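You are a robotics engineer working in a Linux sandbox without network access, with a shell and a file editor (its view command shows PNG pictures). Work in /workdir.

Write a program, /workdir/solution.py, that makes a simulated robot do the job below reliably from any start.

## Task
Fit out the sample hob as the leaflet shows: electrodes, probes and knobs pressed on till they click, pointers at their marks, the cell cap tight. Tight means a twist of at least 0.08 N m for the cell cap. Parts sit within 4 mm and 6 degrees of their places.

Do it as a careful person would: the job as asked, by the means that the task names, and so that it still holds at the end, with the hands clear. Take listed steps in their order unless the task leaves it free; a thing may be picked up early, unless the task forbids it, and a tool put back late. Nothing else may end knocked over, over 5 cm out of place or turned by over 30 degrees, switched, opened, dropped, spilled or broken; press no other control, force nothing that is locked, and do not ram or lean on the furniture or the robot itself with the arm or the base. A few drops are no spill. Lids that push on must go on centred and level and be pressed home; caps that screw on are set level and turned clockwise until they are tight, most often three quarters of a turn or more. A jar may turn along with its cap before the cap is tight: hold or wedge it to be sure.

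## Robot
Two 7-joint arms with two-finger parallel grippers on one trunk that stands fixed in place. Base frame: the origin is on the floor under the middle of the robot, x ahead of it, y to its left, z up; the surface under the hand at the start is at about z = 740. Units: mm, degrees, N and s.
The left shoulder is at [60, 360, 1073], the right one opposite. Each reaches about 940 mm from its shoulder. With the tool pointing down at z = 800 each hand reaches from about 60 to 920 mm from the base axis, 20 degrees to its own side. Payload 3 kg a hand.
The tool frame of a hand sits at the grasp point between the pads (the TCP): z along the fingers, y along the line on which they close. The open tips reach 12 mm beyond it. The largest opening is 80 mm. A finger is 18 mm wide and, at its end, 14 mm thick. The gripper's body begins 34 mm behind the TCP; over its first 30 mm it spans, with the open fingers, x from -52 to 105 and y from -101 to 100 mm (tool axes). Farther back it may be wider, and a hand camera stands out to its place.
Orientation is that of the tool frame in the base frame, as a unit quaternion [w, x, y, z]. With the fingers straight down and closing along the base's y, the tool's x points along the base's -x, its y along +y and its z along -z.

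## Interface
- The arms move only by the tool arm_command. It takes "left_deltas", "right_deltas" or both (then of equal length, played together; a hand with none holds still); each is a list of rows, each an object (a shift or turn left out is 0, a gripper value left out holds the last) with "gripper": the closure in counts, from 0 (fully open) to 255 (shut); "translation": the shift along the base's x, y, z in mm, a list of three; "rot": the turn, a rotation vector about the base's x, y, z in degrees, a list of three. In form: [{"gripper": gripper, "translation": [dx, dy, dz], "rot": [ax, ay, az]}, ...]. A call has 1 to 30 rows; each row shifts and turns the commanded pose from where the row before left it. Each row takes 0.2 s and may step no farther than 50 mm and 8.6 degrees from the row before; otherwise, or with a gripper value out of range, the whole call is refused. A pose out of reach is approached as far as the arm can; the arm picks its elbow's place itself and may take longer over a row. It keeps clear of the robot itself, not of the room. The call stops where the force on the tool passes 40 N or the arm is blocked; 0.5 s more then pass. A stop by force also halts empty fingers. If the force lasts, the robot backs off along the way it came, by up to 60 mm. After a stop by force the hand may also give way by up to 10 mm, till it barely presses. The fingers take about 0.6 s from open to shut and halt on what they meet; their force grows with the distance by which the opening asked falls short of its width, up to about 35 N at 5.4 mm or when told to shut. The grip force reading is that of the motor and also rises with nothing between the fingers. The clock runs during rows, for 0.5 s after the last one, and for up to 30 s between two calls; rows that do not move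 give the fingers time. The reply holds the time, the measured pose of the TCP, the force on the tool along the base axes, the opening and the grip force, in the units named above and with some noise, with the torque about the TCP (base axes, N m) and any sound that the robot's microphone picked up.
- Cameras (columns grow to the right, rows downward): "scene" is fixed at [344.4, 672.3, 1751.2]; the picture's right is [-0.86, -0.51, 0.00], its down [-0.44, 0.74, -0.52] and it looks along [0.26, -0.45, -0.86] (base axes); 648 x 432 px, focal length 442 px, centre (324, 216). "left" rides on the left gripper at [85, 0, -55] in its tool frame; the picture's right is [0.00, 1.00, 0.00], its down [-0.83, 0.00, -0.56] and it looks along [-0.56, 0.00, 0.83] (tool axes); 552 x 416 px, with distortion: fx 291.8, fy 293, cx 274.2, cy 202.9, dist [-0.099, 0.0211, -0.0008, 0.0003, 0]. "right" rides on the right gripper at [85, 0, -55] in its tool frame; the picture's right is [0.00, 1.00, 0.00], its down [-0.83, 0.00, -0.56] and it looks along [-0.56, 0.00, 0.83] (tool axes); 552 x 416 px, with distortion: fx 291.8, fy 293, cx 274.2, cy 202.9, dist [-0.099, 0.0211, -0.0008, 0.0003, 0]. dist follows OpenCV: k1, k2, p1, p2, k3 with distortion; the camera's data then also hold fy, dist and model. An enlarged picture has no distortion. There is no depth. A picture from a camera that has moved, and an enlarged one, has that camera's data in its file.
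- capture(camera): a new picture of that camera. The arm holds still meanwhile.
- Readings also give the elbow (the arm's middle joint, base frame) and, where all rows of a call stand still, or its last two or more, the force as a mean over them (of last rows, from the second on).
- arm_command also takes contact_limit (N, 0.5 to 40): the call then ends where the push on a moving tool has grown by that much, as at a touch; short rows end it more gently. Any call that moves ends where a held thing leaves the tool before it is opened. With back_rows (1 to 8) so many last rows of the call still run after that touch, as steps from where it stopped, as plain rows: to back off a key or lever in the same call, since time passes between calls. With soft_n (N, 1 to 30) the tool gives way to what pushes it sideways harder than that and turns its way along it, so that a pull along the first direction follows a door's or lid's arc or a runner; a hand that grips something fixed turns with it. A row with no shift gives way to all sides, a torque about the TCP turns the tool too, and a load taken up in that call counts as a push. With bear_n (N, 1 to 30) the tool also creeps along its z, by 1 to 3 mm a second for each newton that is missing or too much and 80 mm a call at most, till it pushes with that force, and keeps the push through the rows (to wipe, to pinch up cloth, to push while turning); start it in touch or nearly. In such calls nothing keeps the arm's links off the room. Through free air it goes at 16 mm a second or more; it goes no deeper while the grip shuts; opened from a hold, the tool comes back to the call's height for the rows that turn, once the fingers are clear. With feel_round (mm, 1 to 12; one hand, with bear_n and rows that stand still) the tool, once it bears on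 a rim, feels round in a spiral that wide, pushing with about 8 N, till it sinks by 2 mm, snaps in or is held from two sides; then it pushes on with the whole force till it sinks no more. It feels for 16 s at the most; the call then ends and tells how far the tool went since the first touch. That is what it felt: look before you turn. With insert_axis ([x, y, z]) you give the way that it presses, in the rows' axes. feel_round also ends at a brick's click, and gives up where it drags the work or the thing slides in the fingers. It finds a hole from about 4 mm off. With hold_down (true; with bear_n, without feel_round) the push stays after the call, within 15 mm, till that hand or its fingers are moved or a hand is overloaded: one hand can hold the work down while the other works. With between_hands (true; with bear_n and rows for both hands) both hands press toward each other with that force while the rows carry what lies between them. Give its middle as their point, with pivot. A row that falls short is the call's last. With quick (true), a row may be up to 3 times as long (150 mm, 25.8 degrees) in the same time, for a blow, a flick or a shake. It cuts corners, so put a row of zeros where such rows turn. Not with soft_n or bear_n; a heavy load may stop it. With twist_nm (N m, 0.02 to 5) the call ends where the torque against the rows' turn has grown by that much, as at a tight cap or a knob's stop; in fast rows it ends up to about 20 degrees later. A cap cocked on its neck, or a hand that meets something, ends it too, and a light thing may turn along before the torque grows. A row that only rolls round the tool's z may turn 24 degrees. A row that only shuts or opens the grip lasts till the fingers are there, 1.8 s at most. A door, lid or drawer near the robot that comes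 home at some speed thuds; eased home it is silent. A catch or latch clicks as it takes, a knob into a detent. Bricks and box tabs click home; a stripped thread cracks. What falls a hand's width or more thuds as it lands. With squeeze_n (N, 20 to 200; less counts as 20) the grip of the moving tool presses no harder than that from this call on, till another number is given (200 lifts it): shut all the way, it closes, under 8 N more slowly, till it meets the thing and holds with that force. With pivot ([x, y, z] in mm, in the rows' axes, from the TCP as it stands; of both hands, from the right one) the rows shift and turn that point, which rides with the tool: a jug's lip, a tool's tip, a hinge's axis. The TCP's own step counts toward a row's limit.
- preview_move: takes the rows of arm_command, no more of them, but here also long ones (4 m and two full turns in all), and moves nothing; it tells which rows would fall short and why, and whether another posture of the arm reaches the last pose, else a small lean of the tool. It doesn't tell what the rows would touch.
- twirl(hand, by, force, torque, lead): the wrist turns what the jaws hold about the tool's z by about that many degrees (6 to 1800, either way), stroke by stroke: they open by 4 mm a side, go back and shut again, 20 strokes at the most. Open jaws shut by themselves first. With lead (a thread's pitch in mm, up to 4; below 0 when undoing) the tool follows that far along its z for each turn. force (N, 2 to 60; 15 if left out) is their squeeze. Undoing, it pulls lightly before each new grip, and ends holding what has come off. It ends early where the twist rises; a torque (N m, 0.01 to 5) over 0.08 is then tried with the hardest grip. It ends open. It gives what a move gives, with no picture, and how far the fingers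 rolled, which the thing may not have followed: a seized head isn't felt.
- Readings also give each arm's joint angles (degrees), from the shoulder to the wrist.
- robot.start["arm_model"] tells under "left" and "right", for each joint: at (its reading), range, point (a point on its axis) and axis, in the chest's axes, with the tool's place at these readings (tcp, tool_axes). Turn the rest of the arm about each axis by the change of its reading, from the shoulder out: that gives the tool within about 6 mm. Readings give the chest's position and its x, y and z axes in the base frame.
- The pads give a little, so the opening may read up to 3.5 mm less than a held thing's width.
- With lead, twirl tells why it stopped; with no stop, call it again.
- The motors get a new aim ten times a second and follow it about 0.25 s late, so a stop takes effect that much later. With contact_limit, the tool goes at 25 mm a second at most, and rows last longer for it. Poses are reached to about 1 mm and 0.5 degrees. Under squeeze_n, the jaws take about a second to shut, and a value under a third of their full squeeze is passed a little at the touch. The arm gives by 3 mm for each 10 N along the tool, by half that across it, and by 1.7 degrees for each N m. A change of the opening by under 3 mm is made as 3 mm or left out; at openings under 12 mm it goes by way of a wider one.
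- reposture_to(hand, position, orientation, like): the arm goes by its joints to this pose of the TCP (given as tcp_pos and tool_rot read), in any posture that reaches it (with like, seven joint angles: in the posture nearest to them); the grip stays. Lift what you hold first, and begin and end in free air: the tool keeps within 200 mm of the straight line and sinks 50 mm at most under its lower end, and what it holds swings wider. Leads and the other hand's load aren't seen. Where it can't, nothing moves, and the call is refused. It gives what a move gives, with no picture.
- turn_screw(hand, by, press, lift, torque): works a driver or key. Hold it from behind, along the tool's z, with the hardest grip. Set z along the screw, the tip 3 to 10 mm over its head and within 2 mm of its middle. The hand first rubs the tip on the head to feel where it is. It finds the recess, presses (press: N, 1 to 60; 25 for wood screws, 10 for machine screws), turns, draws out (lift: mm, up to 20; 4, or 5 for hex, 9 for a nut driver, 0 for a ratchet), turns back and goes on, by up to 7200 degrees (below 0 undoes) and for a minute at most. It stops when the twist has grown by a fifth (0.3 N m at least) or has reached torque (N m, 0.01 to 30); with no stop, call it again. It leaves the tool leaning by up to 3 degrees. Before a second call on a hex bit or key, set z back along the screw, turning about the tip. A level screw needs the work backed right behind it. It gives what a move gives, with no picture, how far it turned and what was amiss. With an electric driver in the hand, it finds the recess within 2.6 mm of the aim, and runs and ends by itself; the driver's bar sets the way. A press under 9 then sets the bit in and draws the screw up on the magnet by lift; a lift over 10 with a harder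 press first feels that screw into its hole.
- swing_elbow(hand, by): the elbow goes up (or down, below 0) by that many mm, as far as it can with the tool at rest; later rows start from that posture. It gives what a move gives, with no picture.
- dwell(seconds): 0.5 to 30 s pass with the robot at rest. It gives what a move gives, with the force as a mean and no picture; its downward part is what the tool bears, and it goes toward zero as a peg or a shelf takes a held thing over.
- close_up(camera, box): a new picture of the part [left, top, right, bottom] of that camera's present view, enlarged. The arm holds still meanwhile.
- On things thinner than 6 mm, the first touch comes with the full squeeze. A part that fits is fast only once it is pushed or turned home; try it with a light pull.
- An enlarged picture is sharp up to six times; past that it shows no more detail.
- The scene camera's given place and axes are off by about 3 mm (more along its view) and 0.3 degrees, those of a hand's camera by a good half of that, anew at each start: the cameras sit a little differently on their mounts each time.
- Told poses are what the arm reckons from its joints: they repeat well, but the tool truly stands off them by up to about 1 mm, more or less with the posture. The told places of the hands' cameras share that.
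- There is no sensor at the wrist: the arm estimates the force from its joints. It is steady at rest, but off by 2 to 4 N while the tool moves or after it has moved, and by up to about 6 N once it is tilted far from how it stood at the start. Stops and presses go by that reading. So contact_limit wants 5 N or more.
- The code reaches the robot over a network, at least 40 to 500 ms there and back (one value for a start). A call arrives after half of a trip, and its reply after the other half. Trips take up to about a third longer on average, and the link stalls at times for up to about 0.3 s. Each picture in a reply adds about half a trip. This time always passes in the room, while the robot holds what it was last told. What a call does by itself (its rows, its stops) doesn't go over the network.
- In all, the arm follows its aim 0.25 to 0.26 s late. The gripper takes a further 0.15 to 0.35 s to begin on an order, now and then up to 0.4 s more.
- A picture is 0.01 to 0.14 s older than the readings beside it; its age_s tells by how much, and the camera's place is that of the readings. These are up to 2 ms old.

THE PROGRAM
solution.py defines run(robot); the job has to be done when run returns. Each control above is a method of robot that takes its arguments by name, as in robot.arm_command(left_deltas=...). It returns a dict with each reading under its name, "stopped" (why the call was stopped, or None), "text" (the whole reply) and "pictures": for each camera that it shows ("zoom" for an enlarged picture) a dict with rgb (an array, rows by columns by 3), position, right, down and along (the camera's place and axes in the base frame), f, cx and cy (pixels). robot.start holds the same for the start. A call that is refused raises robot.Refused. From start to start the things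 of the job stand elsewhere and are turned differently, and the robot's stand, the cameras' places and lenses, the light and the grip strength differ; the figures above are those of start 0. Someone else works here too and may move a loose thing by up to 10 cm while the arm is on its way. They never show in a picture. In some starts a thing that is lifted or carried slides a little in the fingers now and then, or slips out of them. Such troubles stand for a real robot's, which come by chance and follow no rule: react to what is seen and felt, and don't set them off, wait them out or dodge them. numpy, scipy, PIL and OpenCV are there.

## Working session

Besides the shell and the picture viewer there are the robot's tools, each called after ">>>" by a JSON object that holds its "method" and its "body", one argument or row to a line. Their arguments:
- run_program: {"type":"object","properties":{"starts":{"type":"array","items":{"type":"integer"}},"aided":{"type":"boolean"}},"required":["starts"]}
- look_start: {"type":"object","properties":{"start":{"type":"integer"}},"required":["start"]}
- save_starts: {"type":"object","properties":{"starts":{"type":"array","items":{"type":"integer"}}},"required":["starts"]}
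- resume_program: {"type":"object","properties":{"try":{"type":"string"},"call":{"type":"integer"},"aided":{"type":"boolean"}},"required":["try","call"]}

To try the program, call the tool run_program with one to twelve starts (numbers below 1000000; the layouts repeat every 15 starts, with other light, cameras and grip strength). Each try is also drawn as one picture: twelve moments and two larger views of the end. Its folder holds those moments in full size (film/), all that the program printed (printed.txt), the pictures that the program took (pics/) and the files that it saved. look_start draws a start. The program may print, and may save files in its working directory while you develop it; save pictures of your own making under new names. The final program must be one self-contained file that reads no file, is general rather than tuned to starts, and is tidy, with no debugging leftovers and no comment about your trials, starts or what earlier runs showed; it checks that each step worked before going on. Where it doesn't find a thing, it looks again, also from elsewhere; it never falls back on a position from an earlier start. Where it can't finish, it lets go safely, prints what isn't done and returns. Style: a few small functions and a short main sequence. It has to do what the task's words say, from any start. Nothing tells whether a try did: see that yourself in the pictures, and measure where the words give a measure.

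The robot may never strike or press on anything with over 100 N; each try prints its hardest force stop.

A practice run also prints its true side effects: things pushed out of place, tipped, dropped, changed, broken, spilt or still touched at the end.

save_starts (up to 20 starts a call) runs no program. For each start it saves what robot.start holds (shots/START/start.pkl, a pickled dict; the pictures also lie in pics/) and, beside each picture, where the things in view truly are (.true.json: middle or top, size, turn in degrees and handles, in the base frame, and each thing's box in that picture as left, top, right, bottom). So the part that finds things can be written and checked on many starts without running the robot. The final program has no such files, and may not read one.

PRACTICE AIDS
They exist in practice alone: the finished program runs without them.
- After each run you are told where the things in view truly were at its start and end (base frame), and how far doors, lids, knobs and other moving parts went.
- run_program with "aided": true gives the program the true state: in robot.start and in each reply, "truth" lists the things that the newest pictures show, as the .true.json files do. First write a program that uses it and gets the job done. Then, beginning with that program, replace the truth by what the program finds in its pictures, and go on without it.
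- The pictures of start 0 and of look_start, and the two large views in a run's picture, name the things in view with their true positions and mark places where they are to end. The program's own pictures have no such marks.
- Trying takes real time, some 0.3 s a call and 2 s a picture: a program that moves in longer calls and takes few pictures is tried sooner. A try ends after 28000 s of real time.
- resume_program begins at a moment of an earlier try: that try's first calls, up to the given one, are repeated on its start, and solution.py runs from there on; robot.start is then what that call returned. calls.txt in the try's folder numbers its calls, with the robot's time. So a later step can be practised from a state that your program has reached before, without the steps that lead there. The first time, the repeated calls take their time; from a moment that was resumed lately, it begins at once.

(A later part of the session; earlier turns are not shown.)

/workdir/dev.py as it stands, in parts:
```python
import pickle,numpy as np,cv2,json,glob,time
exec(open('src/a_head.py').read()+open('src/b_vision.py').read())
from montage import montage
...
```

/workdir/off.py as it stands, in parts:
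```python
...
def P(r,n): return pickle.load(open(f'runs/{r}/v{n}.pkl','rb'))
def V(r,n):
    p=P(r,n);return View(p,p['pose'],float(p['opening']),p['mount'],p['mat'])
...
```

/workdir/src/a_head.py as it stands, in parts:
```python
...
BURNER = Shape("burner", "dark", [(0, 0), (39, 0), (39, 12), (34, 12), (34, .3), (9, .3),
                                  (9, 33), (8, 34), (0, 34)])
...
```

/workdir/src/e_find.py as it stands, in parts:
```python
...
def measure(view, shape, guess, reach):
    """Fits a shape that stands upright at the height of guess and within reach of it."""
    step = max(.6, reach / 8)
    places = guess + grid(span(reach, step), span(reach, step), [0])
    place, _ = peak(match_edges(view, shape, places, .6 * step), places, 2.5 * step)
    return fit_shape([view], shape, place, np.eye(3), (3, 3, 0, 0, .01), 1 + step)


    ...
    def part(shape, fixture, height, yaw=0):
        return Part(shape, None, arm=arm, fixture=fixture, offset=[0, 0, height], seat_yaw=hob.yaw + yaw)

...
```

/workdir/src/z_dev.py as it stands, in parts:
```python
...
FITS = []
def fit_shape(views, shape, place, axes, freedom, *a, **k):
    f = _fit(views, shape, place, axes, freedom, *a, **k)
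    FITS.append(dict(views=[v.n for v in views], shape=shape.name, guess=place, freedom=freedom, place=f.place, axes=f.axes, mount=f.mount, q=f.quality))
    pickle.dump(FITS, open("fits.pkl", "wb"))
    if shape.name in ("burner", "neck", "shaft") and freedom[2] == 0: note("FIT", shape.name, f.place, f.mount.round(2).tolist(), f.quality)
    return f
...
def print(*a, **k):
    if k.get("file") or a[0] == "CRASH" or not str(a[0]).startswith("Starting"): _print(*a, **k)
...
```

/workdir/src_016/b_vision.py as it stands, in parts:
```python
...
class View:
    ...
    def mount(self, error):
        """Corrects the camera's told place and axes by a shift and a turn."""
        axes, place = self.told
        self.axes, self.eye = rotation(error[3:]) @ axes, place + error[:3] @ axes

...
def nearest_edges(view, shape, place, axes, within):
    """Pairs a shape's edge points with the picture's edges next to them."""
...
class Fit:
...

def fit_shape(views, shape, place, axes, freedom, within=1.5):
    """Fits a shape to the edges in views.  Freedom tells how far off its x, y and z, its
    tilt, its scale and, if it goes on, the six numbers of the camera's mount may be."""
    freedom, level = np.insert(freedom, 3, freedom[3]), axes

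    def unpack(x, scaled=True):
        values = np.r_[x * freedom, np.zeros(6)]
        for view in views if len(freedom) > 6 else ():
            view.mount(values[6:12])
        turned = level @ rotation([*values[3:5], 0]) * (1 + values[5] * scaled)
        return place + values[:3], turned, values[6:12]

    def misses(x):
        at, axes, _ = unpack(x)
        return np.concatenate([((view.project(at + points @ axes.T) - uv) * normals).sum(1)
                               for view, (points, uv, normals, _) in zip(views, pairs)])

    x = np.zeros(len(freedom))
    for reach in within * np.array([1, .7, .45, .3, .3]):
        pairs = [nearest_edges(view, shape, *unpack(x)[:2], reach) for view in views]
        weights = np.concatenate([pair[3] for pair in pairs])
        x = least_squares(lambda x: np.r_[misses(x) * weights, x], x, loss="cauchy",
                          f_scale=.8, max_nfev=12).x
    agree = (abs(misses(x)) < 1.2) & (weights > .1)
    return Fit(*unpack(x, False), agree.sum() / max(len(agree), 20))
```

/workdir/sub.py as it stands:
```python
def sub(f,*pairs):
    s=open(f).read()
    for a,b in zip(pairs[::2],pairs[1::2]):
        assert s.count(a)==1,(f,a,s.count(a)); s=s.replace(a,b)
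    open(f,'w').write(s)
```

```bash
cd /workdir && cat src/e_find.py src/f_job.py src/z_dev.py; cat build.sh
```

```text
# ------------------------------------------------------------------ finding things

def overview(bench, arm, x, y):
    """A picture straight down on (x, y) from high above."""
    call_up(bench, arm)
    pose = camera_pose((x, y, TABLE), 470, 0, 34, 180)
    pose[3] = arm.unwound(pose)[3]
    pose[3] += np.clip(arm.wrist_turn(pose), -145, 145) - arm.wrist_turn(pose)
    if bench.hob:
        travel(bench, arm, pose, rest=2, opening=80)
    else:
        arm.go(pose, rest=2, opening=80)
    return arm.look()


def find_hob(view):
    """The hob, from the dark floors of its two burners."""
    turn = np.arange(0, 360, 20)
    pattern = polar(29, turn), np.vstack([polar(48, turn), polar(60, turn)])
    places = grid(np.arange(500, 1000, 4), np.arange(-350, 550, 4), [TABLE + HOB_HEIGHT + 4])
    scores = match_colour(view, "dark", pattern, places)
    first, _ = peak(scores, places, 12)
    second, score = peak(scores * (abs(np.linalg.norm(places - first, axis=1) - 244) < 15), places, 12)
    if score < .4:
        raise Setback("can't see the hob")
    yaw = wrap(bearing(first - second) + 90, 180)
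    return Block((first + second) / 2 - polar(35, yaw, 4), yaw, (125, 215))


def find_rack(view, hob):
    """The rack, a light strip on the mat."""
    places = grid(np.arange(500, 1000, 4), np.arange(-350, 550, 4), [TABLE + 4])
    places = places[~hob.covers(places, 15)]
    strip = grid([-15, 15], span(120, 20), [0])
    sides, ends = grid([-26, 26], span(120, 20), [0]), grid(span(14, 2), [-130, 130], [0])
    found = []
    for yaw in hob.yaw + span(20, 2.5):
        turned = [points @ spun(yaw).T for points in (strip, np.vstack([sides, ends]))]
        found.append((*peak(match_colour(view, "light", turned, places), places, 15), yaw))
    scores = np.array([score for _, score, _ in found])
    if scores.max() < .6:
        raise Setback("can't see the rack")
    yaw = peak(scores, np.array([[yaw] for *_, yaw in found]), 8)[0][0]
    return Block(found[scores.argmax()][0], yaw, (20, 125))


def search(bench, part, view, around=None, within=np.inf):
    """Looks in a view for a part that stands on the table or on the hob."""
    shape = part.shape
    places = grid(np.arange(500, 1000, 4), np.arange(-620, 820, 4), [bench.table])
    places = places[np.linalg.norm((places - view.eye)[:, :2], axis=1) < 420]
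    places = places[~bench.hob.covers(places, .6 * shape.radius)]
    if around is not None:
        places = places[np.linalg.norm((places - around)[:, :2], axis=1) < within]
    for other in bench.parts(shape):
        if other is not part and other.place is not None:
            places = places[np.linalg.norm((places - other.place)[:, :2], axis=1) > shape.radius]
    place, score = peak(match_colour(view, shape.colour, colour_pattern(shape), places), places, 12)
    if score < (.6 if shape is SUPPORT else .77):
        raise Setback(f"can't see the {part}")
    part.place, part.axes = place, spun(part.seat_yaw)
    if shape.marks:
        with suppress(Setback):
            part.axes = spun(mark_angle(view, shape, place))


def look_for(bench, part, views=()):
    """Searches the views for a part, then new ones from several places."""
    arm = part.arm
    if part.shape in SLENDER:
        raise Setback(f"can't find the {part}")
    spots = product((660, 780, 580), 100 + arm.sign * np.array([390, 200, 520]))
    for view in chain(views, (overview(bench, arm, x, y) for x, y in spots)):
        with suppress(Setback):
            return search(bench, part, view)
    raise Setback(f"can't find the {part}")


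def measure(view, shape, guess, reach):
    """Fits a shape that stands upright at the height of guess and within reach of it."""
    step = max(.6, reach / 8)
    places = guess + grid(span(reach, step), span(reach, step), [0])
    place, _ = peak(match_edges(view, shape, places, .6 * step), places, 2.5 * step)
    return fit_shape([view], shape, place, np.eye(3), (3, 3, 0, 0, .01), 1 + step)


def calibrate(bench, arm, burner, fittings):
    """Measures the hob's height by touch, and the burner and the camera's mount from three
    sides; then the fittings in the front row."""
    hob, heading = bench.hob, bearing(burner.place - arm.shoulder)
    call_up(bench, arm)
    views = []
    for spin, tilt in ((180, 22), (90, 20), (0, 15)):
        travel(bench, arm, camera_pose(burner.place + [0, 0, 12], 190, heading, tilt, -arm.sign * spin), rest=2)
        views.append(arm.look(burner.outline(14)))
    spot = pose_at(hob.point(-35, 122 * arm.sign, TIP), heading)
    travel(bench, arm, raised(spot, 15), opening=30)
    if not arm.go(raised(spot, -12), step=3, contact_limit=6):
        raise Setback("didn't feel the hob's top")
    hob.middle[2] = burner.place[2] = arm.pose[2] - TIP
    rough = measure(views[0], BURNER, burner.place, 10)
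    fit = fit_shape(views, BURNER, rough.place, np.eye(3),
                    (5, 5, 0, 0, 0, 1.5, 1.5, 2, .15, .15, .15), 4)
    if fit.quality < .45:
        raise Setback("can't measure the burner")
    burner.place, arm.mount = fit.place, fit.mount
    middle = np.mean([fitting.place for fitting in fittings], 0)
    travel(bench, arm, camera_pose(middle, 190, 0, 0, 0), rest=2, opening=80)
    view = arm.look(np.vstack([fitting.outline(20) for fitting in fittings]))
    for fitting in fittings:
        fit = measure(view, fitting.shape, np.r_[fitting.place[:2], hob.middle[2]], 8)
        if fit.quality < .4:
            raise Setback(f"can't measure the {fitting.shape.name}")
        fitting.place = fit.place
    return views[0]


def copper_first(view, places):
    """The indices of places, those that show the most copper first."""
    around = np.vstack([polar(4.3, np.arange(0, 360, 30), z) for z in (0, -4)])
    return np.argsort(-view.sample(view.colour("copper"), places[:, None] + around).mean(1))


def list_burner_parts(hob, arm, burner, shaft):
    """The parts of one side that start on the table, with their seats."""
    def part(shape, fixture, height, yaw=0):
        return Part(shape, None, arm=arm, fixture=fixture, offset=[0, 0, height], seat_yaw=hob.yaw + yaw)

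    pan, crown = part(PAN, burner, 0), part(CROWN, burner, 5)
    return [pan, crown, part(CENTRE_CAP, burner, 22), part(RING, crown, 19), part(SUPPORT, pan, 0, 45),
            part(SEAL, shaft, 0), part(KNOB, shaft, 7)]


def survey(robot):
    """Finds the hob, its fittings and all the parts."""
    left, right = arms = [Arm(robot, side) for side in ("left", "right")]
    bench = Bench(arms)
    wide = {right: overview(bench, right, 660, -290), left: overview(bench, left, 660, 490)}
    middle = overview(bench, left, 660, 100)
    bench.hob = hob = find_hob(middle)
    bench.rack = rack = find_rack(middle, hob)
    neck = Thing(NECK, hob.point(-90, 0))
    cell = Part(CELL, rack.point(0, 0), arm=left, fixture=neck, offset=[0, 0, -26], slot=rack.point(0, 0))
    loose = [Part(CELL_CAP, None, arm=left, fixture=neck, offset=[0, 0, 7])]
    bench.things += [neck, cell] + [Thing(HOLDER, rack.point(0, y)) for y in (-95, -50, 0, 50, 95)]
    fittings = {}
    for arm in arms:
        burner = Thing(BURNER, hob.point(35, 122 * arm.sign))
        shaft = Thing(SHAFT, hob.point(-90, 75 * arm.sign))
        fittings[arm] = burner, [shaft, neck] if arm is left else [shaft]
        slots = np.array([rack.point(0, y * arm.sign, 2) for y in (50, 95)])
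        slots = slots[copper_first(middle, slots + [0, 0, 34])]
        bench.things += [burner, shaft] + [Part(shape, slot, arm=arm, fixture=burner, slot=slot)
                                           for shape, slot in zip((PROBE, ELECTRODE), slots)]
        loose += list_burner_parts(hob, arm, burner, shaft)
    for part in loose:
        look_for(bench, part, [wide[part.arm], middle])
        bench.things.append(part)
    for arm in reversed(arms):
        view = calibrate(bench, arm, *fittings[arm])
        offsets = polar(np.array([-21.5, 21.5]), hob.yaw, 2)
        offsets = offsets[copper_first(view, fittings[arm][0].place + offsets + [0, 0, 9])]
        for rod, offset in zip([rod for rod in bench.parts(PROBE, ELECTRODE) if rod.arm is arm], offsets):
            rod.offset = offset
    return bench


# ------------------------------------------------------------------ handling a part

def locate(part, view):
    """Measures a part that stands upright near its known place."""
    shape, place = part.shape, part.place
    if shape not in SLENDER:
        places = place + grid(span(20, 2), span(20, 2), [0])
        place, score = peak(match_colour(view, shape.colour, colour_pattern(shape), places), places, 10)
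        if score < .5:
            raise Setback(f"the {part} isn't where it was")
    fit = measure(view, shape, place, 7)
    note("LOC", part, fit.place - part.place, fit.quality)
    if fit.quality < .3:
        raise Setback(f"can't measure the {part}")
    part.place = fit.place
    if shape in SLENDER:
        part.slot = fit.place
    if shape.marks:
        part.axes = spun(mark_angle(view, shape, fit.place))


def look_from(bench, arm, pose, thing, margin):
    """Backs the open hand off from a pose at a thing, and takes a picture of that."""
    pose = shifted(pose, -75 * axes_of(pose)[:, 2])
    travel(bench, arm, raised(pose, max(0, 20 - headroom(bench, arm, pose, 18))), rest=2, opening=80)
    return arm.look(thing.outline(margin))


def approach(bench, part, goal):
    """Takes the open hand over a part and measures it.  Returns the plan for gripping it."""
    call_up(bench, part.arm)
    measured = False
    for _ in range(6):
        plan, before = plan_grip(bench, part, goal), part.place
        if plan.pose is None:
            raise Setback(f"no room or reach for gripping the {part}")
        if measured:
            return plan
        try:
            locate(part, look_from(bench, part.arm, plan.pose, part, 16))
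            measured = np.linalg.norm(part.place - before) < 10
        except Setback as trouble:
            note("LOST", part, trouble)
            look_for(bench, part)
    raise Setback(f"can't pin down the {part}")


def pick_up(bench, part, plan):
    arm, hold, pose = part.arm, HOLDS[part.shape], plan.pose
    note("PLAN", part, part.place, plan.cost, pose, plan.opening)
    over = raised(pose, max(0, part.outline()[:, 2].max() + 8 - arm.points(pose, plan.opening)[:, 2].min()))
    high = raised(over, max(0, 15 - headroom(bench, arm, over, 10), arm.pose[2] - over[2] - 30))
    arm.go(high, over, opening=plan.opening)
    arm.lower(pose, step=10)
    if arm.pose[2] > pose[2] + 2.5:
        raise Setback(f"the fingers met something above the {part}")
    arm.grip(hold.squeeze)
    if not arm.holds(hold.width):
        raise Setback(f"the fingers didn't close on the {part}")
    arm.load, arm.clicked = Load(part, arm.pose), False
    if not hold.radius:
        arm.load.place[1] = 0
    if part.shape not in SLENDER and measure_load(arm) < .3:
        note("UNSURE", part)
    arm.rise(20, 10)


def measure_load(arm):
    """Measures how the part has slid and swung between the pads.  Returns how sure that is."""
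    pose, held = arm.pose, arm.load.at(arm.pose)
    shape, tool = held.shape, axes_of(pose)
    view = arm.look(held.outline(12))
    squash = tool @ np.diag([1.018, .955, 1] if shape is SEAL else [1, 1, 1]) @ tool.T
    if shape in SLENDER:
        swings, slides, freedom = [0], np.outer(span(10, .5), held.axes[:, 2]), (0, 0, 0, 0, 0.01)
    else:
        swings, slides = span(24, 2 if shape.radius > 40 else 4), grid(span(8, 1), [0], span(8, 1)) @ tool.T
        freedom = 1.5, 1.5, 1.5, 2, .02 if shape is SEAL else .01
    pads, guesses = pose[:3] + 8 * tool[:, 2], []
    for swing in swings:
        turn = rotation(swing * tool[:, 1])
        places, axes = pads + turn @ (held.place - pads) + slides, squash @ turn @ held.axes
        scores = match_edges(view, shape, places, .7, axes)
        scores *= 1 - np.hypot(np.linalg.norm(slides, axis=1) / 50, swing / 150)
        guesses.append((scores.max(), places[scores.argmax()], axes))
    fit = fit_shape([view], shape, *max(guesses, key=lambda guess: guess[0])[1:], freedom, 2)
    fit.axes = Rotation.from_matrix(np.linalg.solve(squash, fit.axes)).as_matrix()
    # Blur and squash make a thing look a little bigger, and so nearer, than it is.
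    sight = (view.eye - fit.place) / np.linalg.norm(view.eye - fit.place)
    raw = (fit.place - held.place) @ sight
    if shape not in SLENDER:
        fit.place -= sight * np.clip((fit.place - held.place) @ sight, *((-3, 3) if shape is SEAL else (0, 1)))
    note("HELD", arm.load.part, (fit.place - held.place) @ tool, Rotation.from_matrix(fit.axes @ held.axes.T).as_rotvec(True) @ tool, fit.quality, "ray", raw, "open", arm.opening, arm.reading("gripper_force"))
    if fit.quality > .45:
        arm.load.set(fit, pose)
    return fit.quality


def set_down(bench, arm, goal):
    """Lowers the part in the hand onto goal, trying around it where it doesn't go in."""
    load, relief, drop = arm.load, bench.relief(arm.load.part), HOLDS[goal.shape].drop
    for offset in [np.zeros(3)] * 2 + list(polar(1.3, np.array([0, 180, 90, 270]))):
        plan = plan_release(load, goal, goal.shape.period, relief, arm.pose)
        if plan.pose is None:
            break
        entry, axes = max(10, -headroom(bench, arm, plan.pose, 1)), load.at(plan.pose).axes
        travel(bench, arm, raised(plan.pose, entry + 14), rest=2)
        measure_load(arm)
        pose = load.pose_for(goal.place + axes_of(plan.pose) @ offset * [1, 1, 0], axes)
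        if np.isinf(pose_cost(arm, raised(pose, 4), plan.opening, relief)):
            note("AWKWARD", load.part, pose, arm.stretch(pose))
            continue
        arm.go(raised(pose, entry + 6), step=10)
        arm.lower(raised(pose, entry + 2), raised(pose, entry - 6), raised(pose, -2), step=(2, 1.5, 3))
        note("DOWN", load.part, arm.pose[2] - pose[2], "entry", entry, arm.pose - pose, arm.reading("wrist_force"))
        if goal.shape in SLENDER and arm.pose[2] > pose[2] + drop:
            arm.feel_in()
            note("FELT", arm.pose - pose, arm.reading("wrist_force"), (arm.reply["stopped"] or "")[-70:-45])
        if arm.clicked or arm.pose[2] < pose[2] + drop:
            return
    raise Setback(f"the {load.part} doesn't go in")


def press_home(arm):
    for force in (27, 34):
        if not arm.clicked:
            arm.go(raised(arm.pose, -16), step=1, contact_limit=force)
            note("PRESS", arm.pose, arm.reading("wrist_force"), arm.clicked)
    if not arm.clicked:
        raise Setback(f"the {arm.load.part} doesn't click")


def let_go(arm, goal):
    part, hold = arm.load.part, HOLDS[goal.shape]
    arm.grip(hold.width + hold.release)
    arm.load, part.place, part.axes = None, goal.place, goal.axes
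    arm.rise(30)


def check_seat(bench, part, pose):
    """Looks whether a part sits level in its seat, and turned the right way."""
    seat = part.seat
    view = look_from(bench, part.arm, pose, seat, 10)
    level = measure(view, part.shape, seat.place, 3)
    fit = fit_shape([view], part.shape, level.place, np.eye(3), (2, 2, 2, 2, .01))
    off = fit.place - seat.place
    turn = wrap(mark_angle(view, part.shape, level.place) - part.seat_yaw, part.shape.period) if part.shape.marks else 0
    note("SEAT", part, level.place - seat.place, level.quality, off, tilt_of(fit.axes), fit.quality, turn)
    if level.quality > .5 and part.shape not in SLENDER:
        part.place = level.place


def stand_aside(bench, arm):
    """Puts the part in the hand back in its slot, or on the table as upright as the hand can."""
    load, part = arm.load, arm.load.part
    if part.slot is not None:
        set_down(bench, arm, Thing(part.shape, part.slot))
        return let_go(arm, Thing(part.shape, part.slot))
    place, relief, axes = bench.spare_place(part), bench.relief(part), load.at(arm.pose).axes
    for tilt in np.arange(0, tilt_of(axes) + 5, 5):
        goal = Thing(part.shape, place, leaning(tilt - tilt_of(axes), bearing(axes[:, 2])) @ axes)
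        goal.place = place + [0, 0, place[2] - goal.outline()[:, 2].min()]
        plan = plan_release(load, goal, 0, relief, arm.pose)
        if plan.cost < 60:
            travel(bench, arm, raised(plan.pose, 20))
            arm.lower(raised(plan.pose, -2), step=3)
            part.fallen = tilt > 15
            return let_go(arm, Thing(part.shape, place, spun(bearing(load.at(arm.pose).axes[:, 0]))))
    raise Setback(f"no room for standing the {part} aside")


def make_room(bench, part):
    """Where a part is hemmed in, stands the neighbour aside that is most in the way."""
    cost = plan_grip(bench, part, part.seat).cost
    if cost < 40:
        return
    near = [other for other in bench.parts(*HOLDS) if other is not part and other.slot is None and
            not other.seated and np.linalg.norm(other.place - part.place) < 70 + other.shape.radius]
    costs = [plan_grip(bench, part, part.seat, [other]).cost for other in near]
    note("ROOM", part, cost, [str(other) for other in near], costs)
    if near and min(costs) < cost - 20:
        other = near[np.argmin(costs)]
        pick_up(bench, other, approach(bench, other, other))
        stand_aside(bench, other.arm)


def fit_part(bench, part):
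    arm = part.arm
    make_room(bench, part)
    pick_up(bench, part, approach(bench, part, part.seat))
    set_down(bench, arm, part.seat)
    if part.shape in CLICKING:
        press_home(arm)
    pose = arm.pose
    let_go(arm, part.seat)
    check_seat(bench, part, pose)
    if part.shape is CELL_CAP:
        screw_on(bench, part)
    part.seated = True


def push_into_reach(bench, cap, cell):
    """Where the hand can't get at the cap behind the hob, pushes it out along the hob's
    back with the end of the cell, and stands the cell back in the rack."""
    arm, goal = cell.arm, bench.hob.point(163, 360, -HOB_HEIGHT)

    def awkward():
        x, y, _ = (cap.place - goal) @ spun(bench.hob.yaw)
        return x > -50 and y < -12
    note("CAP", cap.place)
    if not awkward():
        return
    pick_up(bench, cell, approach(bench, cell, cell))
    travel(bench, arm, pose_at(cap.place + [0, -20, 75], 0, 28, 180, arm.load.place), rest=2)
    for _ in range(9):
        locate(cap, arm.look(cap.outline(20)))
        way = (goal - cap.place) * [1, 1, 0]
        length = np.linalg.norm(way)
        if not awkward():
            break
        way /= length
        relief = bench.relief(cap, cell)
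        strokes = [[pose_at(cap.place + way * along + [2, 0, z], heading, tilt, 180, arm.load.place)
                    for along in (-28, min(length, 32) - 23)]
                   for z, heading, tilt in product((8, 11), (10, 0, -10), range(12, 40, 2))]
        costs = [sum(pose_cost(arm, pose, 14, relief) for pose in stroke) for stroke in strokes]
        note("PUSH", cap.place, min(costs), strokes[np.argmin(costs)][0])
        if np.isinf(min(costs)):
            raise Setback("can't get behind the cell cap")
        start, end = strokes[np.argmin(costs)]
        if arm.pose[2] > start[2] + 20:
            travel(bench, arm, raised(start, 35))
            arm.go(start, step=10, contact_limit=10)
        else:
            arm.go(start, step=10, rest=1)
        arm.go(end, shifted(end, -6 * way), step=6, rest=2)
        cap.place = cap.place + way * min(length, 32)
    arm.rise(60)
    stand_aside(bench, arm)


def screw_on(bench, cap):
    arm = cap.arm
    pose = pose_at(cap.place + [0, 0, 14 + TIP])
    travel(bench, arm, raised(pose, 25), opening=48)
    arm.lower(pose, step=10)
    arm.grip(0)
    for _ in range(3):
        arm.reply = arm.robot.twirl(hand=arm.side, by=1080, force=20, torque=.15, lead=2)
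        note("TWIRL", arm.pose, arm.reply["stopped"])
        if arm.reply["stopped"]:
            break
    pose = arm.pose
    arm.rise(30)
    cap.offset = [0, 0, 2.5]
    check_seat(bench, cap, pose)


def free_hand(bench, arm):
    """After a setback, stands the part in the hand aside, or notes where it fell."""
    with suppress(Setback):
        arm.play([{}] * 3)
    if arm.load:
        part = arm.load.part
        with suppress(Setback):
            if arm.holds(HOLDS[part.shape].width):
                arm.rise(15)
                return stand_aside(bench, arm)
        with suppress(Setback):
            if arm.holds(HOLDS[part.shape].width):
                arm.lower(raised(arm.pose, bench.table - arm.load.at(arm.pose).place[2]), step=5)
        place = arm.load.at(arm.pose).place
        part.place, part.axes = np.r_[place[:2], bench.relief(part)(place[None], 0)], np.eye(3)
        arm.load, part.fallen = None, True
        note("FELL", part, place)
    arm.grip(min(80, arm.opening + 12))
    arm.rise(45)
    for part in bench.parts(*HOLDS):
        if part.fallen:
            part.fallen = False
            for spin in (180, 90):
                with suppress(Setback):
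                    travel(bench, arm, camera_pose(part.place, 280, bearing(part.place - arm.shoulder), 25, -arm.sign * spin), rest=2, opening=80)
                    arm.look()


def persist(bench, job, *parts):
    """Does a job, starting over after each setback."""
    for _ in range(4):
        try:
            return job(bench, *parts)
        except Setback as trouble:
            print(f"Starting over: {trouble}.")
            note("SETBACK", *parts, trouble)
            free_hand(bench, parts[0].arm)
    note("GAVE UP", *parts)


def run(robot):
    bench = survey(robot)
    persist(bench, push_into_reach, *bench.parts(CELL_CAP), *bench.parts(CELL))
    arm = bench.arms[0]
    for shapes in LEAFLET:
        for part in sorted(bench.parts(*shapes), key=lambda part: part.arm is not arm):
            arm = part.arm
            persist(bench, fit_part, part)
    for arm in bench.arms:
        park(bench, arm)


import pickle, re, traceback
np.set_printoptions(precision=1, suppress=True, linewidth=200)
LOG = open("log.txt", "w"); CALLS = open("moves.txt", "w"); STATE = {"n": 0, "reply": None}
def note(*a):
    t = STATE.get("t", 0)
    print(f"{t:.0f}s c{STATE.get('c',0)} p{STATE['n']}", *[round(float(x), 2) if isinstance(x, (float, np.floating)) else x for x in a], file=LOG, flush=True)
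class Spy:
    def __init__(s, robot): s.r = robot; s.start = robot.start; s.Refused = robot.Refused
    def __getattr__(s, name):
        def call(**k):
            r = getattr(s.r, name)(**k); STATE["reply"] = r; STATE["t"] = r.get("time_s", STATE.get("t", 0)); STATE["c"] = STATE.get("c", 0) + 1
            side = k.get("hand") or ("left" if "left_deltas" in k else "right")
            if "time_s" in r and name not in ("capture", "close_up"): print(STATE["c"], round(r["time_s"]), name[:7], side, len(k.get(side + "_deltas", [])), k.get("contact_limit", ""), *[np.array(r[f"{side}_{x}"]) for x in ("tcp_pos", "wrist_force", "opening", "gripper_force")], np.round(r[side + "_joint angles"]).astype(int), "STOP" if r["stopped"] else "", file=CALLS, flush=True)
            for l in r["text"].split("\n") if "time_s" in r else ():
                if l.strip() and not re.match(r"(time_s|left_|right_|chest|left joints|right joints)", l) and "as much as was asked" not in l and "stops so far" not in l and "it sank and bears" not in l and "since the first touch" not in l: note("  !", l[:200])
            return r
        return call
_init = View.__init__
def _view(s, picture, pose, opening, mount, mat=None):
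    _init(s, picture, pose, opening, mount, mat); STATE["n"] += 1; s.n = STATE["n"]
    pickle.dump(dict(picture, pose=pose, opening=opening, mount=mount, mat=s.mat, truth=STATE["reply"].get("truth")), open(f"v{s.n}.pkl", "wb"))
View.__init__ = _view
_fit = fit_shape
FITS = []
def fit_shape(views, shape, place, axes, freedom, *a, **k):
    f = _fit(views, shape, place, axes, freedom, *a, **k)
    FITS.append(dict(views=[v.n for v in views], shape=shape.name, guess=place, freedom=freedom, place=f.place, axes=f.axes, mount=f.mount, q=f.quality))
    pickle.dump(FITS, open("fits.pkl", "wb"))
    if shape.name in ("burner", "neck", "shaft") and freedom[2] == 0: note("FIT", shape.name, f.place, f.mount.round(2).tolist(), f.quality)
    return f
_print = print
def print(*a, **k):
    if k.get("file") or a[0] == "CRASH" or not str(a[0]).startswith("Starting"): _print(*a, **k)
#EXP
_run = run
def run(robot):
    spy = Spy(robot)
    if "truth" in robot.start: spy.close_up(camera="scene", box=[0, 0, 30, 20])
    try: _run(spy)
    except Exception: note(traceback.format_exc()); print("CRASH")
    finally:
        if "truth" in robot.start:
            for box in ([0, 0, 648, 432],):
                note("END", [(t["name"], t["centre"], t["yaw"], t["tilt"]) for t in STATE["reply"].get("truth", [])])
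#!/bin/bash
cd /workdir
if [ "$1" = final ]; then cat src/[a-f]_*.py | grep -v '^ *note(' > solution.py
elif [ -n "$1" ]; then (cat src/[a-f]_*.py; sed "/^#EXP/r $1" src/z_dev.py) > solution.py
else cat src/[a-f]_*.py src/z_dev.py > solution.py; fi
python -m py_compile solution.py && wc -l solution.py
```

```bash
cd /workdir && ls runs | tail -15; cat show.py | head -40; cat lg.py; cat runs/019_start49/log.txt | cut -c1-220 | tail -20
```

```text
017_start44
018_start33
018_start43
019_start45
019_start46
019_start47
019_start48
019_start49
019_start50
019_start51
019_start52
019_start53
019_start55
019_start56
019_start58
from off import *
a=sys.argv[1:];o=dict(x.split('=') for x in a if '=' in x);ims=[]
for x in a:
    if '=' in x: continue
    if '_' in x: run=x;F=FITS(run) if glob.glob(f'runs/{run}/fits.pkl') else [];continue
    n=int(x);its=[(SH[f['shape']],f['place'],f['axes']) for f in F if n in f['views']] if int(o.get('m',1)) else []
    ims.append(draw(V(run,n),its[-1:],float(o.get('s',.8)),run.split('start')[1]+':'+x))
montage(ims,int(o.get('c',3)),'m.png')
import sys,re
# lg.py run pattern_from count
L=open(f'runs/{sys.argv[1]}/log.txt').read().split('\n');n=int(sys.argv[3]);skip=int(sys.argv[4]) if len(sys.argv)>4 else 0
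i=[i for i,l in enumerate(L) if re.search(sys.argv[2],l)][skip]
for l in (L[i:i+n] if n>0 else L[i+n:i+1]):
    l=re.sub(r"(left|right) hand's ",lambda m:m[1][0]+'.',l);l=re.sub(r'\s+',' ',l).replace('[ ','[').replace(' ]',']');l=re.sub(r'^\d+s ','',l);print(l[:150])
39s c17 p6 FIT burner [809.  -22.4 797.7] [0.0, 0.0, 0.0, 0.0, 0.0, 0.0] 0.75
39s c17 p6 FIT burner [808.8 -22.4 797.7] [-0.02, 0.36, -2.65, -0.02, -0.0, -0.2] 0.58
42s c19 p7 FIT shaft [683.8  24.3 797.7] [0.0, 0.0, 0.0, 0.0, 0.0, 0.0] 0.78
59s c28 p10 FIT burner [809.6 224.8 797.7] [0.0, 0.0, 0.0, 0.0, 0.0, 0.0] 0.73
59s c28 p10 FIT burner [810.1 222.8 797.7] [-8.64, -4.99, 3.29, 1.44, -2.9, 10.33] 0.35
59s c28 p10 Traceback (most recent call last):
  File "solution.py", line 1270, in run
    try: _run(spy)
         ~~~~^^^^^
  File "solution.py", line 1221, in run
    bench = survey(robot)
  File "solution.py", line 914, in survey
    view = calibrate(bench, arm, *fittings[arm])
  File "solution.py", line 859, in calibrate
    raise Setback("can't measure the burner")
<run_path>.Setback: can't measure the burner

59s c28 p10 END [('drip pan', [614.0, 432.0, 747.0], -92.0, 0), ('burner crown', [861.0, 616.0, 753.0], -66.0, 0), ('flame ring', [702.0, 589.0, 746.0], -99.0, 0), ('centre cap', [562.0, 260.0, 748.0], -69.0, 0), ('pan s
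```

```bash
cd /workdir && python show.py 019_start49 8 9 10 c=3 s=.8; cat runs/019_start49/moves.txt | cut -c1-170 | tail -14
```

```text
7 16 arm_com left 11  [ 622.2  100.  1117.2] [ 2.1 -0.7  0.4] 80.0 0.0 [  -8   -2   33  124  -28   29 -133] 
9 25 arm_com left 11  [620.2 559.9 979.6] [-1.1 -2.3  0. ] 80.0 0.2 [ -28   14    8  114   -3   52 -163] 
10 28 arm_com right 11  [795.  -26.6 913.4] [-1.1  0.4  0.4] 80.0 0.0 [  26   47   -2   79    2   32 -182] 
12 32 arm_com right 14  [789.4 -53.4 906.5] [-0.6  0.9  0.2] 80.0 0.1 [  37   47  -18   82   22   34 -104] 
14 35 arm_com right 14  [769.1 -38.8 902.9] [-1.2  0.1  0.8] 80.0 0.1 [ 50  51 -35  80  37  45 -19] 
16 37 arm_com right 3  [742.  -20.1 825.1] [ 1.1 -2.1  0.5] 29.7 0.0 [ 46  62 -32  66  32  61 -11] 
17 39 arm_com right 9 6 [742.2 -18.4 810.2] [ 0.8 -1.4  0.5] 29.7 0.1 [ 46  63 -31  65  32  60 -12] STOP
18 42 arm_com right 7  [665.3  27.3 900. ] [ 0.3 -1.7  0.1] 79.6 0.0 [ 62  48 -39  83  33  60  16] 
20 44 arm_com right 9  [ 619.7 -359.3  979.9] [ 1.6 -0.1 -0.1] 79.6 0.0 [ 58  16 -60 122  18  51 -12] 
21 48 arm_com left 11  [793.9 227.  913.4] [ 1.9 -1.4 -0.1] 80.0 0.0 [  -5   38   16   97  -20   25 -167] 
23 51 arm_com left 14  [781.5 252.7 906. ] [-0.1 -2.3  0.3] 80.0 0.0 [  9  35   0 101   2  24 -94] 
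25 55 arm_com left 14  [766.3 234.1 903.4] [-0.5 -1.1 -1.3] 80.0 0.0 [ 28  36 -20  99  20  33 -12] 
27 57 arm_com left 3  [741.8 224.7 825.1] [ 1.8 -1.7  0.6] 29.9 0.0 [ 26  45 -18  91  18  46  -9] 
28 59 arm_com left 9 6 [742.6 224.8 810.2] [-0.3 -0.8 -1. ] 29.9 0.1 [ 26  47 -18  90  18  45  -9] STOP
```

View /workdir/m.png

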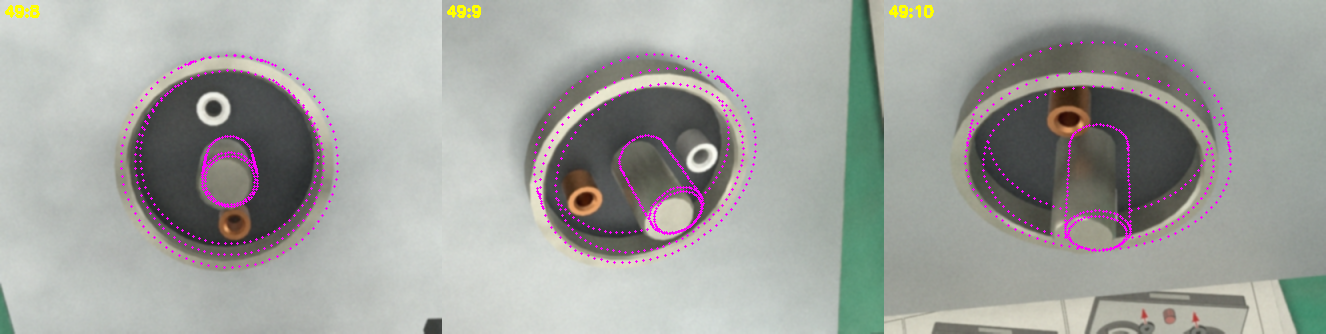

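```bash
cd /workdir && cat off.py sub.py; python - <<'E'
from sub import sub
sub('src/b_vision.py','''def fit_shape(views, shape, place, axes, freedom, within=1.5):
    """Fits a shape to the edges in views.  Freedom tells how far off its x, y and z, its
    tilt, its scale and, if it goes on, the six numbers of the camera's mount may be."""
    freedom, level = np.insert(freedom, 3, freedom[3]), axes
''','''def fit_shape(views, shape, guesses, axes, freedom, within=1.5):
    """Fits a shape to the edges in views, from a guess at its place for each.  Freedom tells
    how far off its x, y and z, its tilt, its scale and, if it goes on, the six numbers of the
    camera's mount may be."""
    freedom, place, level = np.insert(freedom, 3, freedom[3]), np.mean(guesses, 0), axes
''','''        pairs = [nearest_edges(view, shape, *unpack(x)[:2], reach) for view in views]
        weights = np.concatenate([pair[3] for pair in pairs])
        x = least_squares(lambda x: np.r_[misses(x) * weights, x], x, loss="cauchy",
                          f_scale=.8, max_nfev=12).x
''','''        pairs = [nearest_edges(view, shape, guess, axes, reach) for view, guess in zip(views, guesses)]
        weights = np.concatenate([pair[3] for pair in pairs])
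        if reach == within and len(views) > 1:
            x = least_squares(lambda x: np.r_[misses(x) * weights / 4, x], x).x
        x = least_squares(lambda x: np.r_[misses(x) * weights, x], x, loss="cauchy",
                          f_scale=.8, max_nfev=12).x
        at, axes, _ = unpack(x)
        guesses = [at] * len(views)
''')
sub('src/e_find.py','fit_shape([view], shape, place, np.eye(3), (3, 3, 0, 0, .01)','fit_shape([view], shape, [place], np.eye(3), (3, 3, 0, 0, .01)',
'''    rough = measure(views[0], BURNER, burner.place, 10)
    fit = fit_shape(views, BURNER, rough.place, np.eye(3),
                    (5, 5, 0, 0, 0, 1.5, 1.5, 2, .15, .15, .15), 4)
''','''    guesses = [measure(view, BURNER, burner.place, 12).place for view in views]
    fit = fit_shape(views, BURNER, guesses, np.eye(3), (5, 5, 0, 0, 0, 1.5, 1.5, 2, .15, .15, .15))
''')
sub('src/f_job.py','''    fit = fit_shape([view], shape, *max(guesses, key=lambda guess: guess[0])[1:], freedom, 2)''','''    _, place, axes = max(guesses, key=lambda guess: guess[0])
    fit = fit_shape([view], shape, [place], axes, freedom, 2)''','fit_shape([view], part.shape, level.place,','fit_shape([view], part.shape, [level.place],')
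sub('src/z_dev.py','guess=place,','guess=np.mean(place,0),')
E
./build.sh
cat > t9.py <<'E'
from off import *
import glob
for d in sorted(glob.glob('runs/01[6-9]_start*')):
    run=d[5:]
    try:F=FITS(run)
    except: continue
    for f in F:
        if f['shape']=='burner' and len(f['views'])==3:
            vs=[V(run,n) for n in f['views']]
            for v in vs: v.mount(np.zeros(6))
            g0=f['guess']+[2,-2,0]
            gs=[P.measure(v,P.BURNER,g0,12).place for v in vs]
            fit=P.fit_shape(vs,P.BURNER,gs,np.eye(3),(5,5,0,0,0,1.5,1.5,2,.15,.15,.15))
            print(run[-2:],f['place'][:2].round(1),f['mount'].round(1),round(f['q'],2),'|',(fit.place-f['place'])[:2].round(1),fit.mount.round(1),round(fit.quality,2))
E
OMP_NUM_THREADS=1 python t9.py 2>&1 | sed 's/  */ /g' | tail -50
```

```text
import pickle,numpy as np,cv2,json,glob,time,sys
exec(''.join(open(f).read() for f in sorted(glob.glob('src/[a-f]_*.py'))))
from montage import montage
np.set_printoptions(precision=1,suppress=True,linewidth=200)
SH={s.name:s for s in globals().values() if isinstance(s,Shape)} if 0 else {s.name:s for s in list(globals().values()) if isinstance(s,Shape)}
def note(*a): print(*[round(float(x),2) if isinstance(x,(float,np.floating)) else x for x in a])
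def P(r,n): return pickle.load(open(f'runs/{r}/v{n}.pkl','rb'))
def V(r,n):
    p=P(r,n);return View(p,p['pose'],float(p['opening']),p['mount'],p['mat'])
def FITS(r): return pickle.load(open(f'runs/{r}/fits.pkl','rb'))
def draw(v,items,scale=1.5,label=''):
    im=cv2.resize((255*(np.clip(v.rgb[...,::-1],0,255)/255)**.85).astype(np.uint8),None,fx=scale,fy=scale,interpolation=cv2.INTER_CUBIC if scale>=1 else cv2.INTER_AREA)
    for it in items:
        shape,place=it[:2];ax=it[2] if len(it)>2 else np.eye(3)
        pts,_=visible_rims(v,shape,place,ax)
        for u in (v.project(place+pts@ax.T)+.5)*scale-.5: cv2.circle(im,(int(round(u[0])),int(round(u[1]))),1 if scale>.75 else 0,(255,0,255),-1)
    cv2.putText(im,str(label),(4,16),0,.5,(0,255,255),2)
    return im
class FakeArm:
    side='x'
    def __init__(s,v): s.v=v;s.pose=v.pose;s.opening=v.opening
    def look(s,*a): return s.v
    def reading(s,n): return 0
TN={'flame probe':'flame probe','electrode':'burner electrode','centre cap':'centre cap','drip pan':'drip pan','crown':'burner crown','flame ring':'flame ring','pan support':'pan support','cell':'igniter cell','cell cap':'cell cap','knob seal':'knob seal','knob':'pointer knob'}
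def HT(s): return 58 if s is SUPPORT else s.height
def truth_near(p,shape,at):
    T=[t for t in p['truth'] or [] if t['name']==TN[shape.name]]
    if not T: return None
    t=min(T,key=lambda t:np.linalg.norm(np.array(t['centre'])-at))
    return t if np.linalg.norm(np.array(t['centre'])-at)<45 else None
def held_cases(runs):
    import re
    for r in runs:
        F=FITS(r);first=False
        for l in open(f'runs/{r}/log.txt'):
            if ' PLAN ' in l: first=True
            m=re.match(r'\d+s c\d+ p(\d+) HELD (.*?) \((\w+) hand\) \[(.*?)\] \[(.*?)\]',l)
            if m and first:
                first=False;n=int(m[1]);f=[f for f in F if n in f['views']][-1];p=P(r,n);T=axes_of(p['pose'])
                d=np.array(m[4].split(),float);w=np.array(m[5].split(),float)
                place=f['place']-T@d;axes=rotation(T@w).T@f['axes'];sh=SH[m[2]]
                yield r,n,sh,m[3],p,place,axes,d,w,f['q']
def sub(f,*pairs):
    s=open(f).read()
    for a,b in zip(pairs[::2],pairs[1::2]):
        assert s.count(a)==1,(f,a,s.count(a)); s=s.replace(a,b)
    open(f,'w').write(s)
1280 solution.py
Traceback (most recent call last):
 File "/workdir/t9.py", line 12, in <module>
 gs=[P.measure(v,P.BURNER,g0,12).place for v in vs]
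 ^^^^^^^^^
AttributeError: 'function' object has no attribute 'measure'
```

```bash
cd /workdir && sed -i 's/P\.//g' t9.py && OMP_NUM_THREADS=1 python t9.py 2>&1 | sed 's/  */ /g' | tail -50
```

```text
t3 [811. -20.9] [-0.2 -0.7 -5. 0.4 0.1 0. ] 0.67 | [0. 0.] [-0.2 -0.6 -5.1 0.4 0.1 0. ] 0.71
t3 [810.7 222.9] [ 0.1 1.9 0.7 -0.1 0. 0.2] 0.71 | [0. 0.] [ 0.2 2. 0.6 -0.1 0.1 0.2] 0.76
t4 [809.3 -20.4] [ 0.7 1.2 -0.9 0.1 -0.1 0. ] 0.71 | [0. 0.] [ 0.6 1.2 -0.9 0.1 -0.1 0.1] 0.76
t4 [810.2 222. ] [ 0.1 0.4 2. -0. 0.1 0.1] 0.64 | [0. 0.] [ 0.6 0.3 2.1 0. 0.2 -0. ] 0.69
t5 [811.2 -23.3] [ 0.3 -0. -5.8 0. 0.1 0.2] 0.61 | [0. 0.] [ 0.3 0. -5.8 0. 0.1 0.2] 0.64
t5 [809.9 223.1] [ 0.8 -2.2 0.9 -0.1 -0. -0. ] 0.62 | [0. 0.] [ 0.9 -2.2 1. -0.1 0. 0. ] 0.67
t6 [808.5 -22.9] [-0.6 1.2 -4. 0.3 -0.1 0.1] 0.59 | [ 0. -0.] [-0.8 1.3 -4.2 0.3 -0.1 0.2] 0.65
t6 [809.7 221.8] [-0.7 2.1 -1.8 0. -0.1 0. ] 0.64 | [0. 0.] [-0.3 2.2 -1.9 -0. -0. -0. ] 0.71
t7 [812. -21.1] [-0.1 1.4 -3.3 0. 0.1 -0.1] 0.69 | [0. 0.] [-0.1 1.4 -3.4 -0. 0.1 -0. ] 0.75
t7 [809.6 221.5] [-0.8 -0.7 -2.3 0.3 0. -0. ] 0.62 | [0.1 0. ] [ 0.1 -0.6 -2.2 0.2 0.3 -0.2] 0.69
t8 [810.8 -23. ] [0.6 0.5 4.3 0.3 0.1 0.1] 0.7 | [0. 0.] [0.6 0.6 4.3 0.2 0.1 0.1] 0.75
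t8 [810.1 222.5] [1.2 1. 1.7 0.1 0.2 0. ] 0.68 | [0. 0.] [1.2 1. 1.7 0.1 0.2 0. ] 0.74
t9 [808.7 -22.1] [ 1.1 -2.1 -1.9 0.1 0. 0. ] 0.69 | [0. 0.] [ 1. -2. -1.9 0.1 -0. 0. ] 0.74
t9 [809.8 221.3] [-1.6 -0.2 0.5 -0.2 0. 0.3] 0.65 | [0. 0.] [-1.5 -0.3 0.5 -0.2 0.1 0.3] 0.69
32 [810.4 -20.9] [-2.2 -0.3 2.1 0.1 -0.1 -0. ] 0.67 | [0. 0.] [-2.3 -0.2 2. 0.1 -0.1 -0. ] 0.73
32 [810.1 221.7] [-0.4 -0.2 -1. 0.1 0. 0. ] 0.66 | [0. 0.] [-0.2 -0.2 -1. 0.1 0.1 -0. ] 0.71
33 [808.2 -23.2] [ 1.4 -0.1 1.9 0.3 0.3 -0.2] 0.65 | [0. 0.] [ 1.2 -0.1 1.8 0.3 0.2 -0.2] 0.71
33 [810. 221.6] [ 1.5 1.6 -2. 0.1 0.1 -0.3] 0.66 | [0. 0.] [ 1.6 1.5 -1.9 0.1 0.2 -0.3] 0.7
43 [810.9 -22.6] [ 1.8 -0.8 -2.6 0.1 0.2 -0. ] 0.64 | [0. 0.] [ 1.6 -0.7 -2.6 0.1 0.2 -0. ] 0.7
43 [810.1 222.1] [-1.7 -0.3 2.1 0.1 0. 0.3] 0.66 | [0. 0.] [-1.4 -0.5 2.1 0.1 0.1 0.2] 0.71
44 [809.4 -23.4] [ 0.3 -0. 1.4 0.2 0. -0.2] 0.58 | [-0.1 0. ] [ 0.4 0.2 1.6 0.2 0. -0.1] 0.63
44 [810.1 220.9] [-0.9 -0.1 -0.8 0.2 -0.4 0.2] 0.63 | [0.1 0.1] [ 0.2 0.3 -0.8 0.1 -0.1 -0. ] 0.66
33 [808.3 -23.3] [ 1.2 -0. 1.9 0.3 0.2 -0.2] 0.67 | [0. 0.] [ 1.1 0.1 1.9 0.3 0.2 -0.2] 0.74
33 [810. 221.5] [-0.7 1.7 -1.8 0. -0.5 0.3] 0.61 | [0. 0.1] [ 0.8 1.8 -1.9 0. -0.1 -0. ] 0.67
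43 [810.9 -22.6] [ 1.6 -0.8 -2.7 0.1 0.2 0. ] 0.65 | [0. 0.] [ 1.5 -0.7 -2.7 0.1 0.2 -0. ] 0.7
43 [810.1 222. ] [-1.6 -0. 2.1 0. 0. 0.3] 0.64 | [0. 0.] [-1.4 -0.1 2.1 0.1 0.1 0.3] 0.69
45 [809.7 -20.4] [ 0. 0.8 -1.8 0.1 -0.1 0.2] 0.7 | [0. 0.] [-0.3 0.8 -1.9 0.1 -0.2 0.2] 0.76
45 [809.9 222.9] [ 1.3 0.9 -5.3 -0. 0. 0.3] 0.63 | [ 0. -0.] [ 1.2 1.1 -5.3 -0.1 -0. 0.4] 0.67
46 [809.8 -23.1] [-0.2 -0.7 0.1 0.1 0. 0. ] 0.68 | [0. 0.] [-0.2 -0.6 0. 0.1 0. 0. ] 0.73
46 [809.9 222.5] [ 1.3 0.6 0.5 -0.1 -0.3 -0. ] 0.67 | [0. 0.] [ 1.4 0.6 0.5 -0.1 -0.2 -0. ] 0.72
47 [811.6 -22.3] [ 2.5 -1.3 -0.3 0.2 0.2 -0.2] 0.68 | [0. 0.] [ 2.4 -1.2 -0.3 0.2 0.2 -0.2] 0.72
47 [809.7 222.8] [-1.6 -0.7 -1.3 0.2 -0. -0.1] 0.61 | [0. 0.] [-1.3 -0.8 -1.3 0.3 0.1 -0.1] 0.67
48 [809.5 -24. ] [ 0.8 -1.1 -1. 0.1 0.3 -0.1] 0.66 | [0. 0.] [ 0.8 -1. -1. 0. 0.3 -0.1] 0.69
48 [810. 220.7] [ 1.2 -0.6 0.1 -0.1 -0. 0.1] 0.65 | [0. 0.] [ 1.3 -0.7 0.1 -0. -0. 0.1] 0.68
49 [808.8 -22.4] [-0. 0.4 -2.6 -0. -0. -0.2] 0.58 | [0. 0.] [-0.3 0.5 -2.8 -0.1 -0.1 -0.2] 0.63
49 [810.1 222.8] [-8.6 -5. 3.3 1.4 -2.9 10.3] 0.35 | [-0.3 -1.1] [ 2.7 -1.1 1.9 0.1 -0. 0. ] 0.68
50 [810.9 -20. ] [-0.1 -0.1 4.9 0.1 0.1 0. ] 0.68 | [0. 0.] [-0.2 0. 4.9 0.1 0. 0. ] 0.73
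50 [810. 222.2] [-0.5 -2.2 -3.9 -0. 0. 0.1] 0.66 | [0. 0.] [-0.5 -2.1 -3.9 -0. 0. 0.1] 0.71
51 [811.5 -21.7] [ 0.7 0.4 -2.7 0.2 0.2 -0. ] 0.71 | [0. 0.] [ 0.6 0.5 -2.8 0.2 0.2 -0. ] 0.76
51 [810.5 221.8] [ 0.1 -0.4 0.2 -0. 0.1 -0. ] 0.67 | [0. 0.] [ 0.1 -0.5 0.2 -0. 0.1 -0. ] 0.72
52 [809. -20.7] [ 0.5 -0.2 -0.2 0.1 0. 0.1] 0.72 | [0. 0.] [ 0.5 -0.2 -0.1 0.1 0. 0. ] 0.76
52 [809.8 222. ] [-1.4 -0. -0.7 0.3 0.1 -0. ] 0.68 | [0. 0.] [-1.2 -0.1 -0.6 0.3 0.1 -0.1] 0.72
53 [811.3 -22.5] [ 0.3 -0.9 3.3 0.1 -0. 0. ] 0.64 | [0. 0.] [ 0.1 -0.9 3.3 0.1 -0. 0. ] 0.7
53 [810. 222.] [ 1.5 -0.5 -1.9 0. -0.1 -0. ] 0.65 | [0. 0.] [ 1.6 -0.6 -2. 0.1 -0.1 -0. ] 0.69
55 [808.9 -23.2] [ 0.7 -0.7 2.9 0.1 -0. -0. ] 0.64 | [0. 0.] [ 0.6 -0.7 2.8 0.1 -0. -0. ] 0.7
55 [810.2 221.3] [-0.9 -0.9 2.7 -0. 0. 0.1] 0.67 | [0. 0.] [-0.7 -0.8 2.7 -0. 0.1 0.1] 0.74
56 [808.5 -22.6] [-2.1 -1.3 -2.2 0.1 0. 0. ] 0.67 | [0. 0.] [-2.1 -1.3 -2.2 0.1 0. 0. ] 0.72
56 [810.7 221.7] [-1.2 -0.5 0.8 -0.3 -0. 0. ] 0.66 | [0. 0.] [-1.1 -0.5 0.7 -0.3 0. 0. ] 0.73
58 [811.4 -22.5] [ 0.3 -0.6 -1.9 0.2 0.1 -0.1] 0.67 | [0. 0.] [ 0.1 -0.6 -1.9 0.2 0. -0.1] 0.72
58 [810.2 221.7] [-1.6 0.2 -2.1 0.2 -0.2 0. ] 0.65 | [0. 0.] [-1.3 0.1 -2. 0.3 -0.2 -0. ] 0.71
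```

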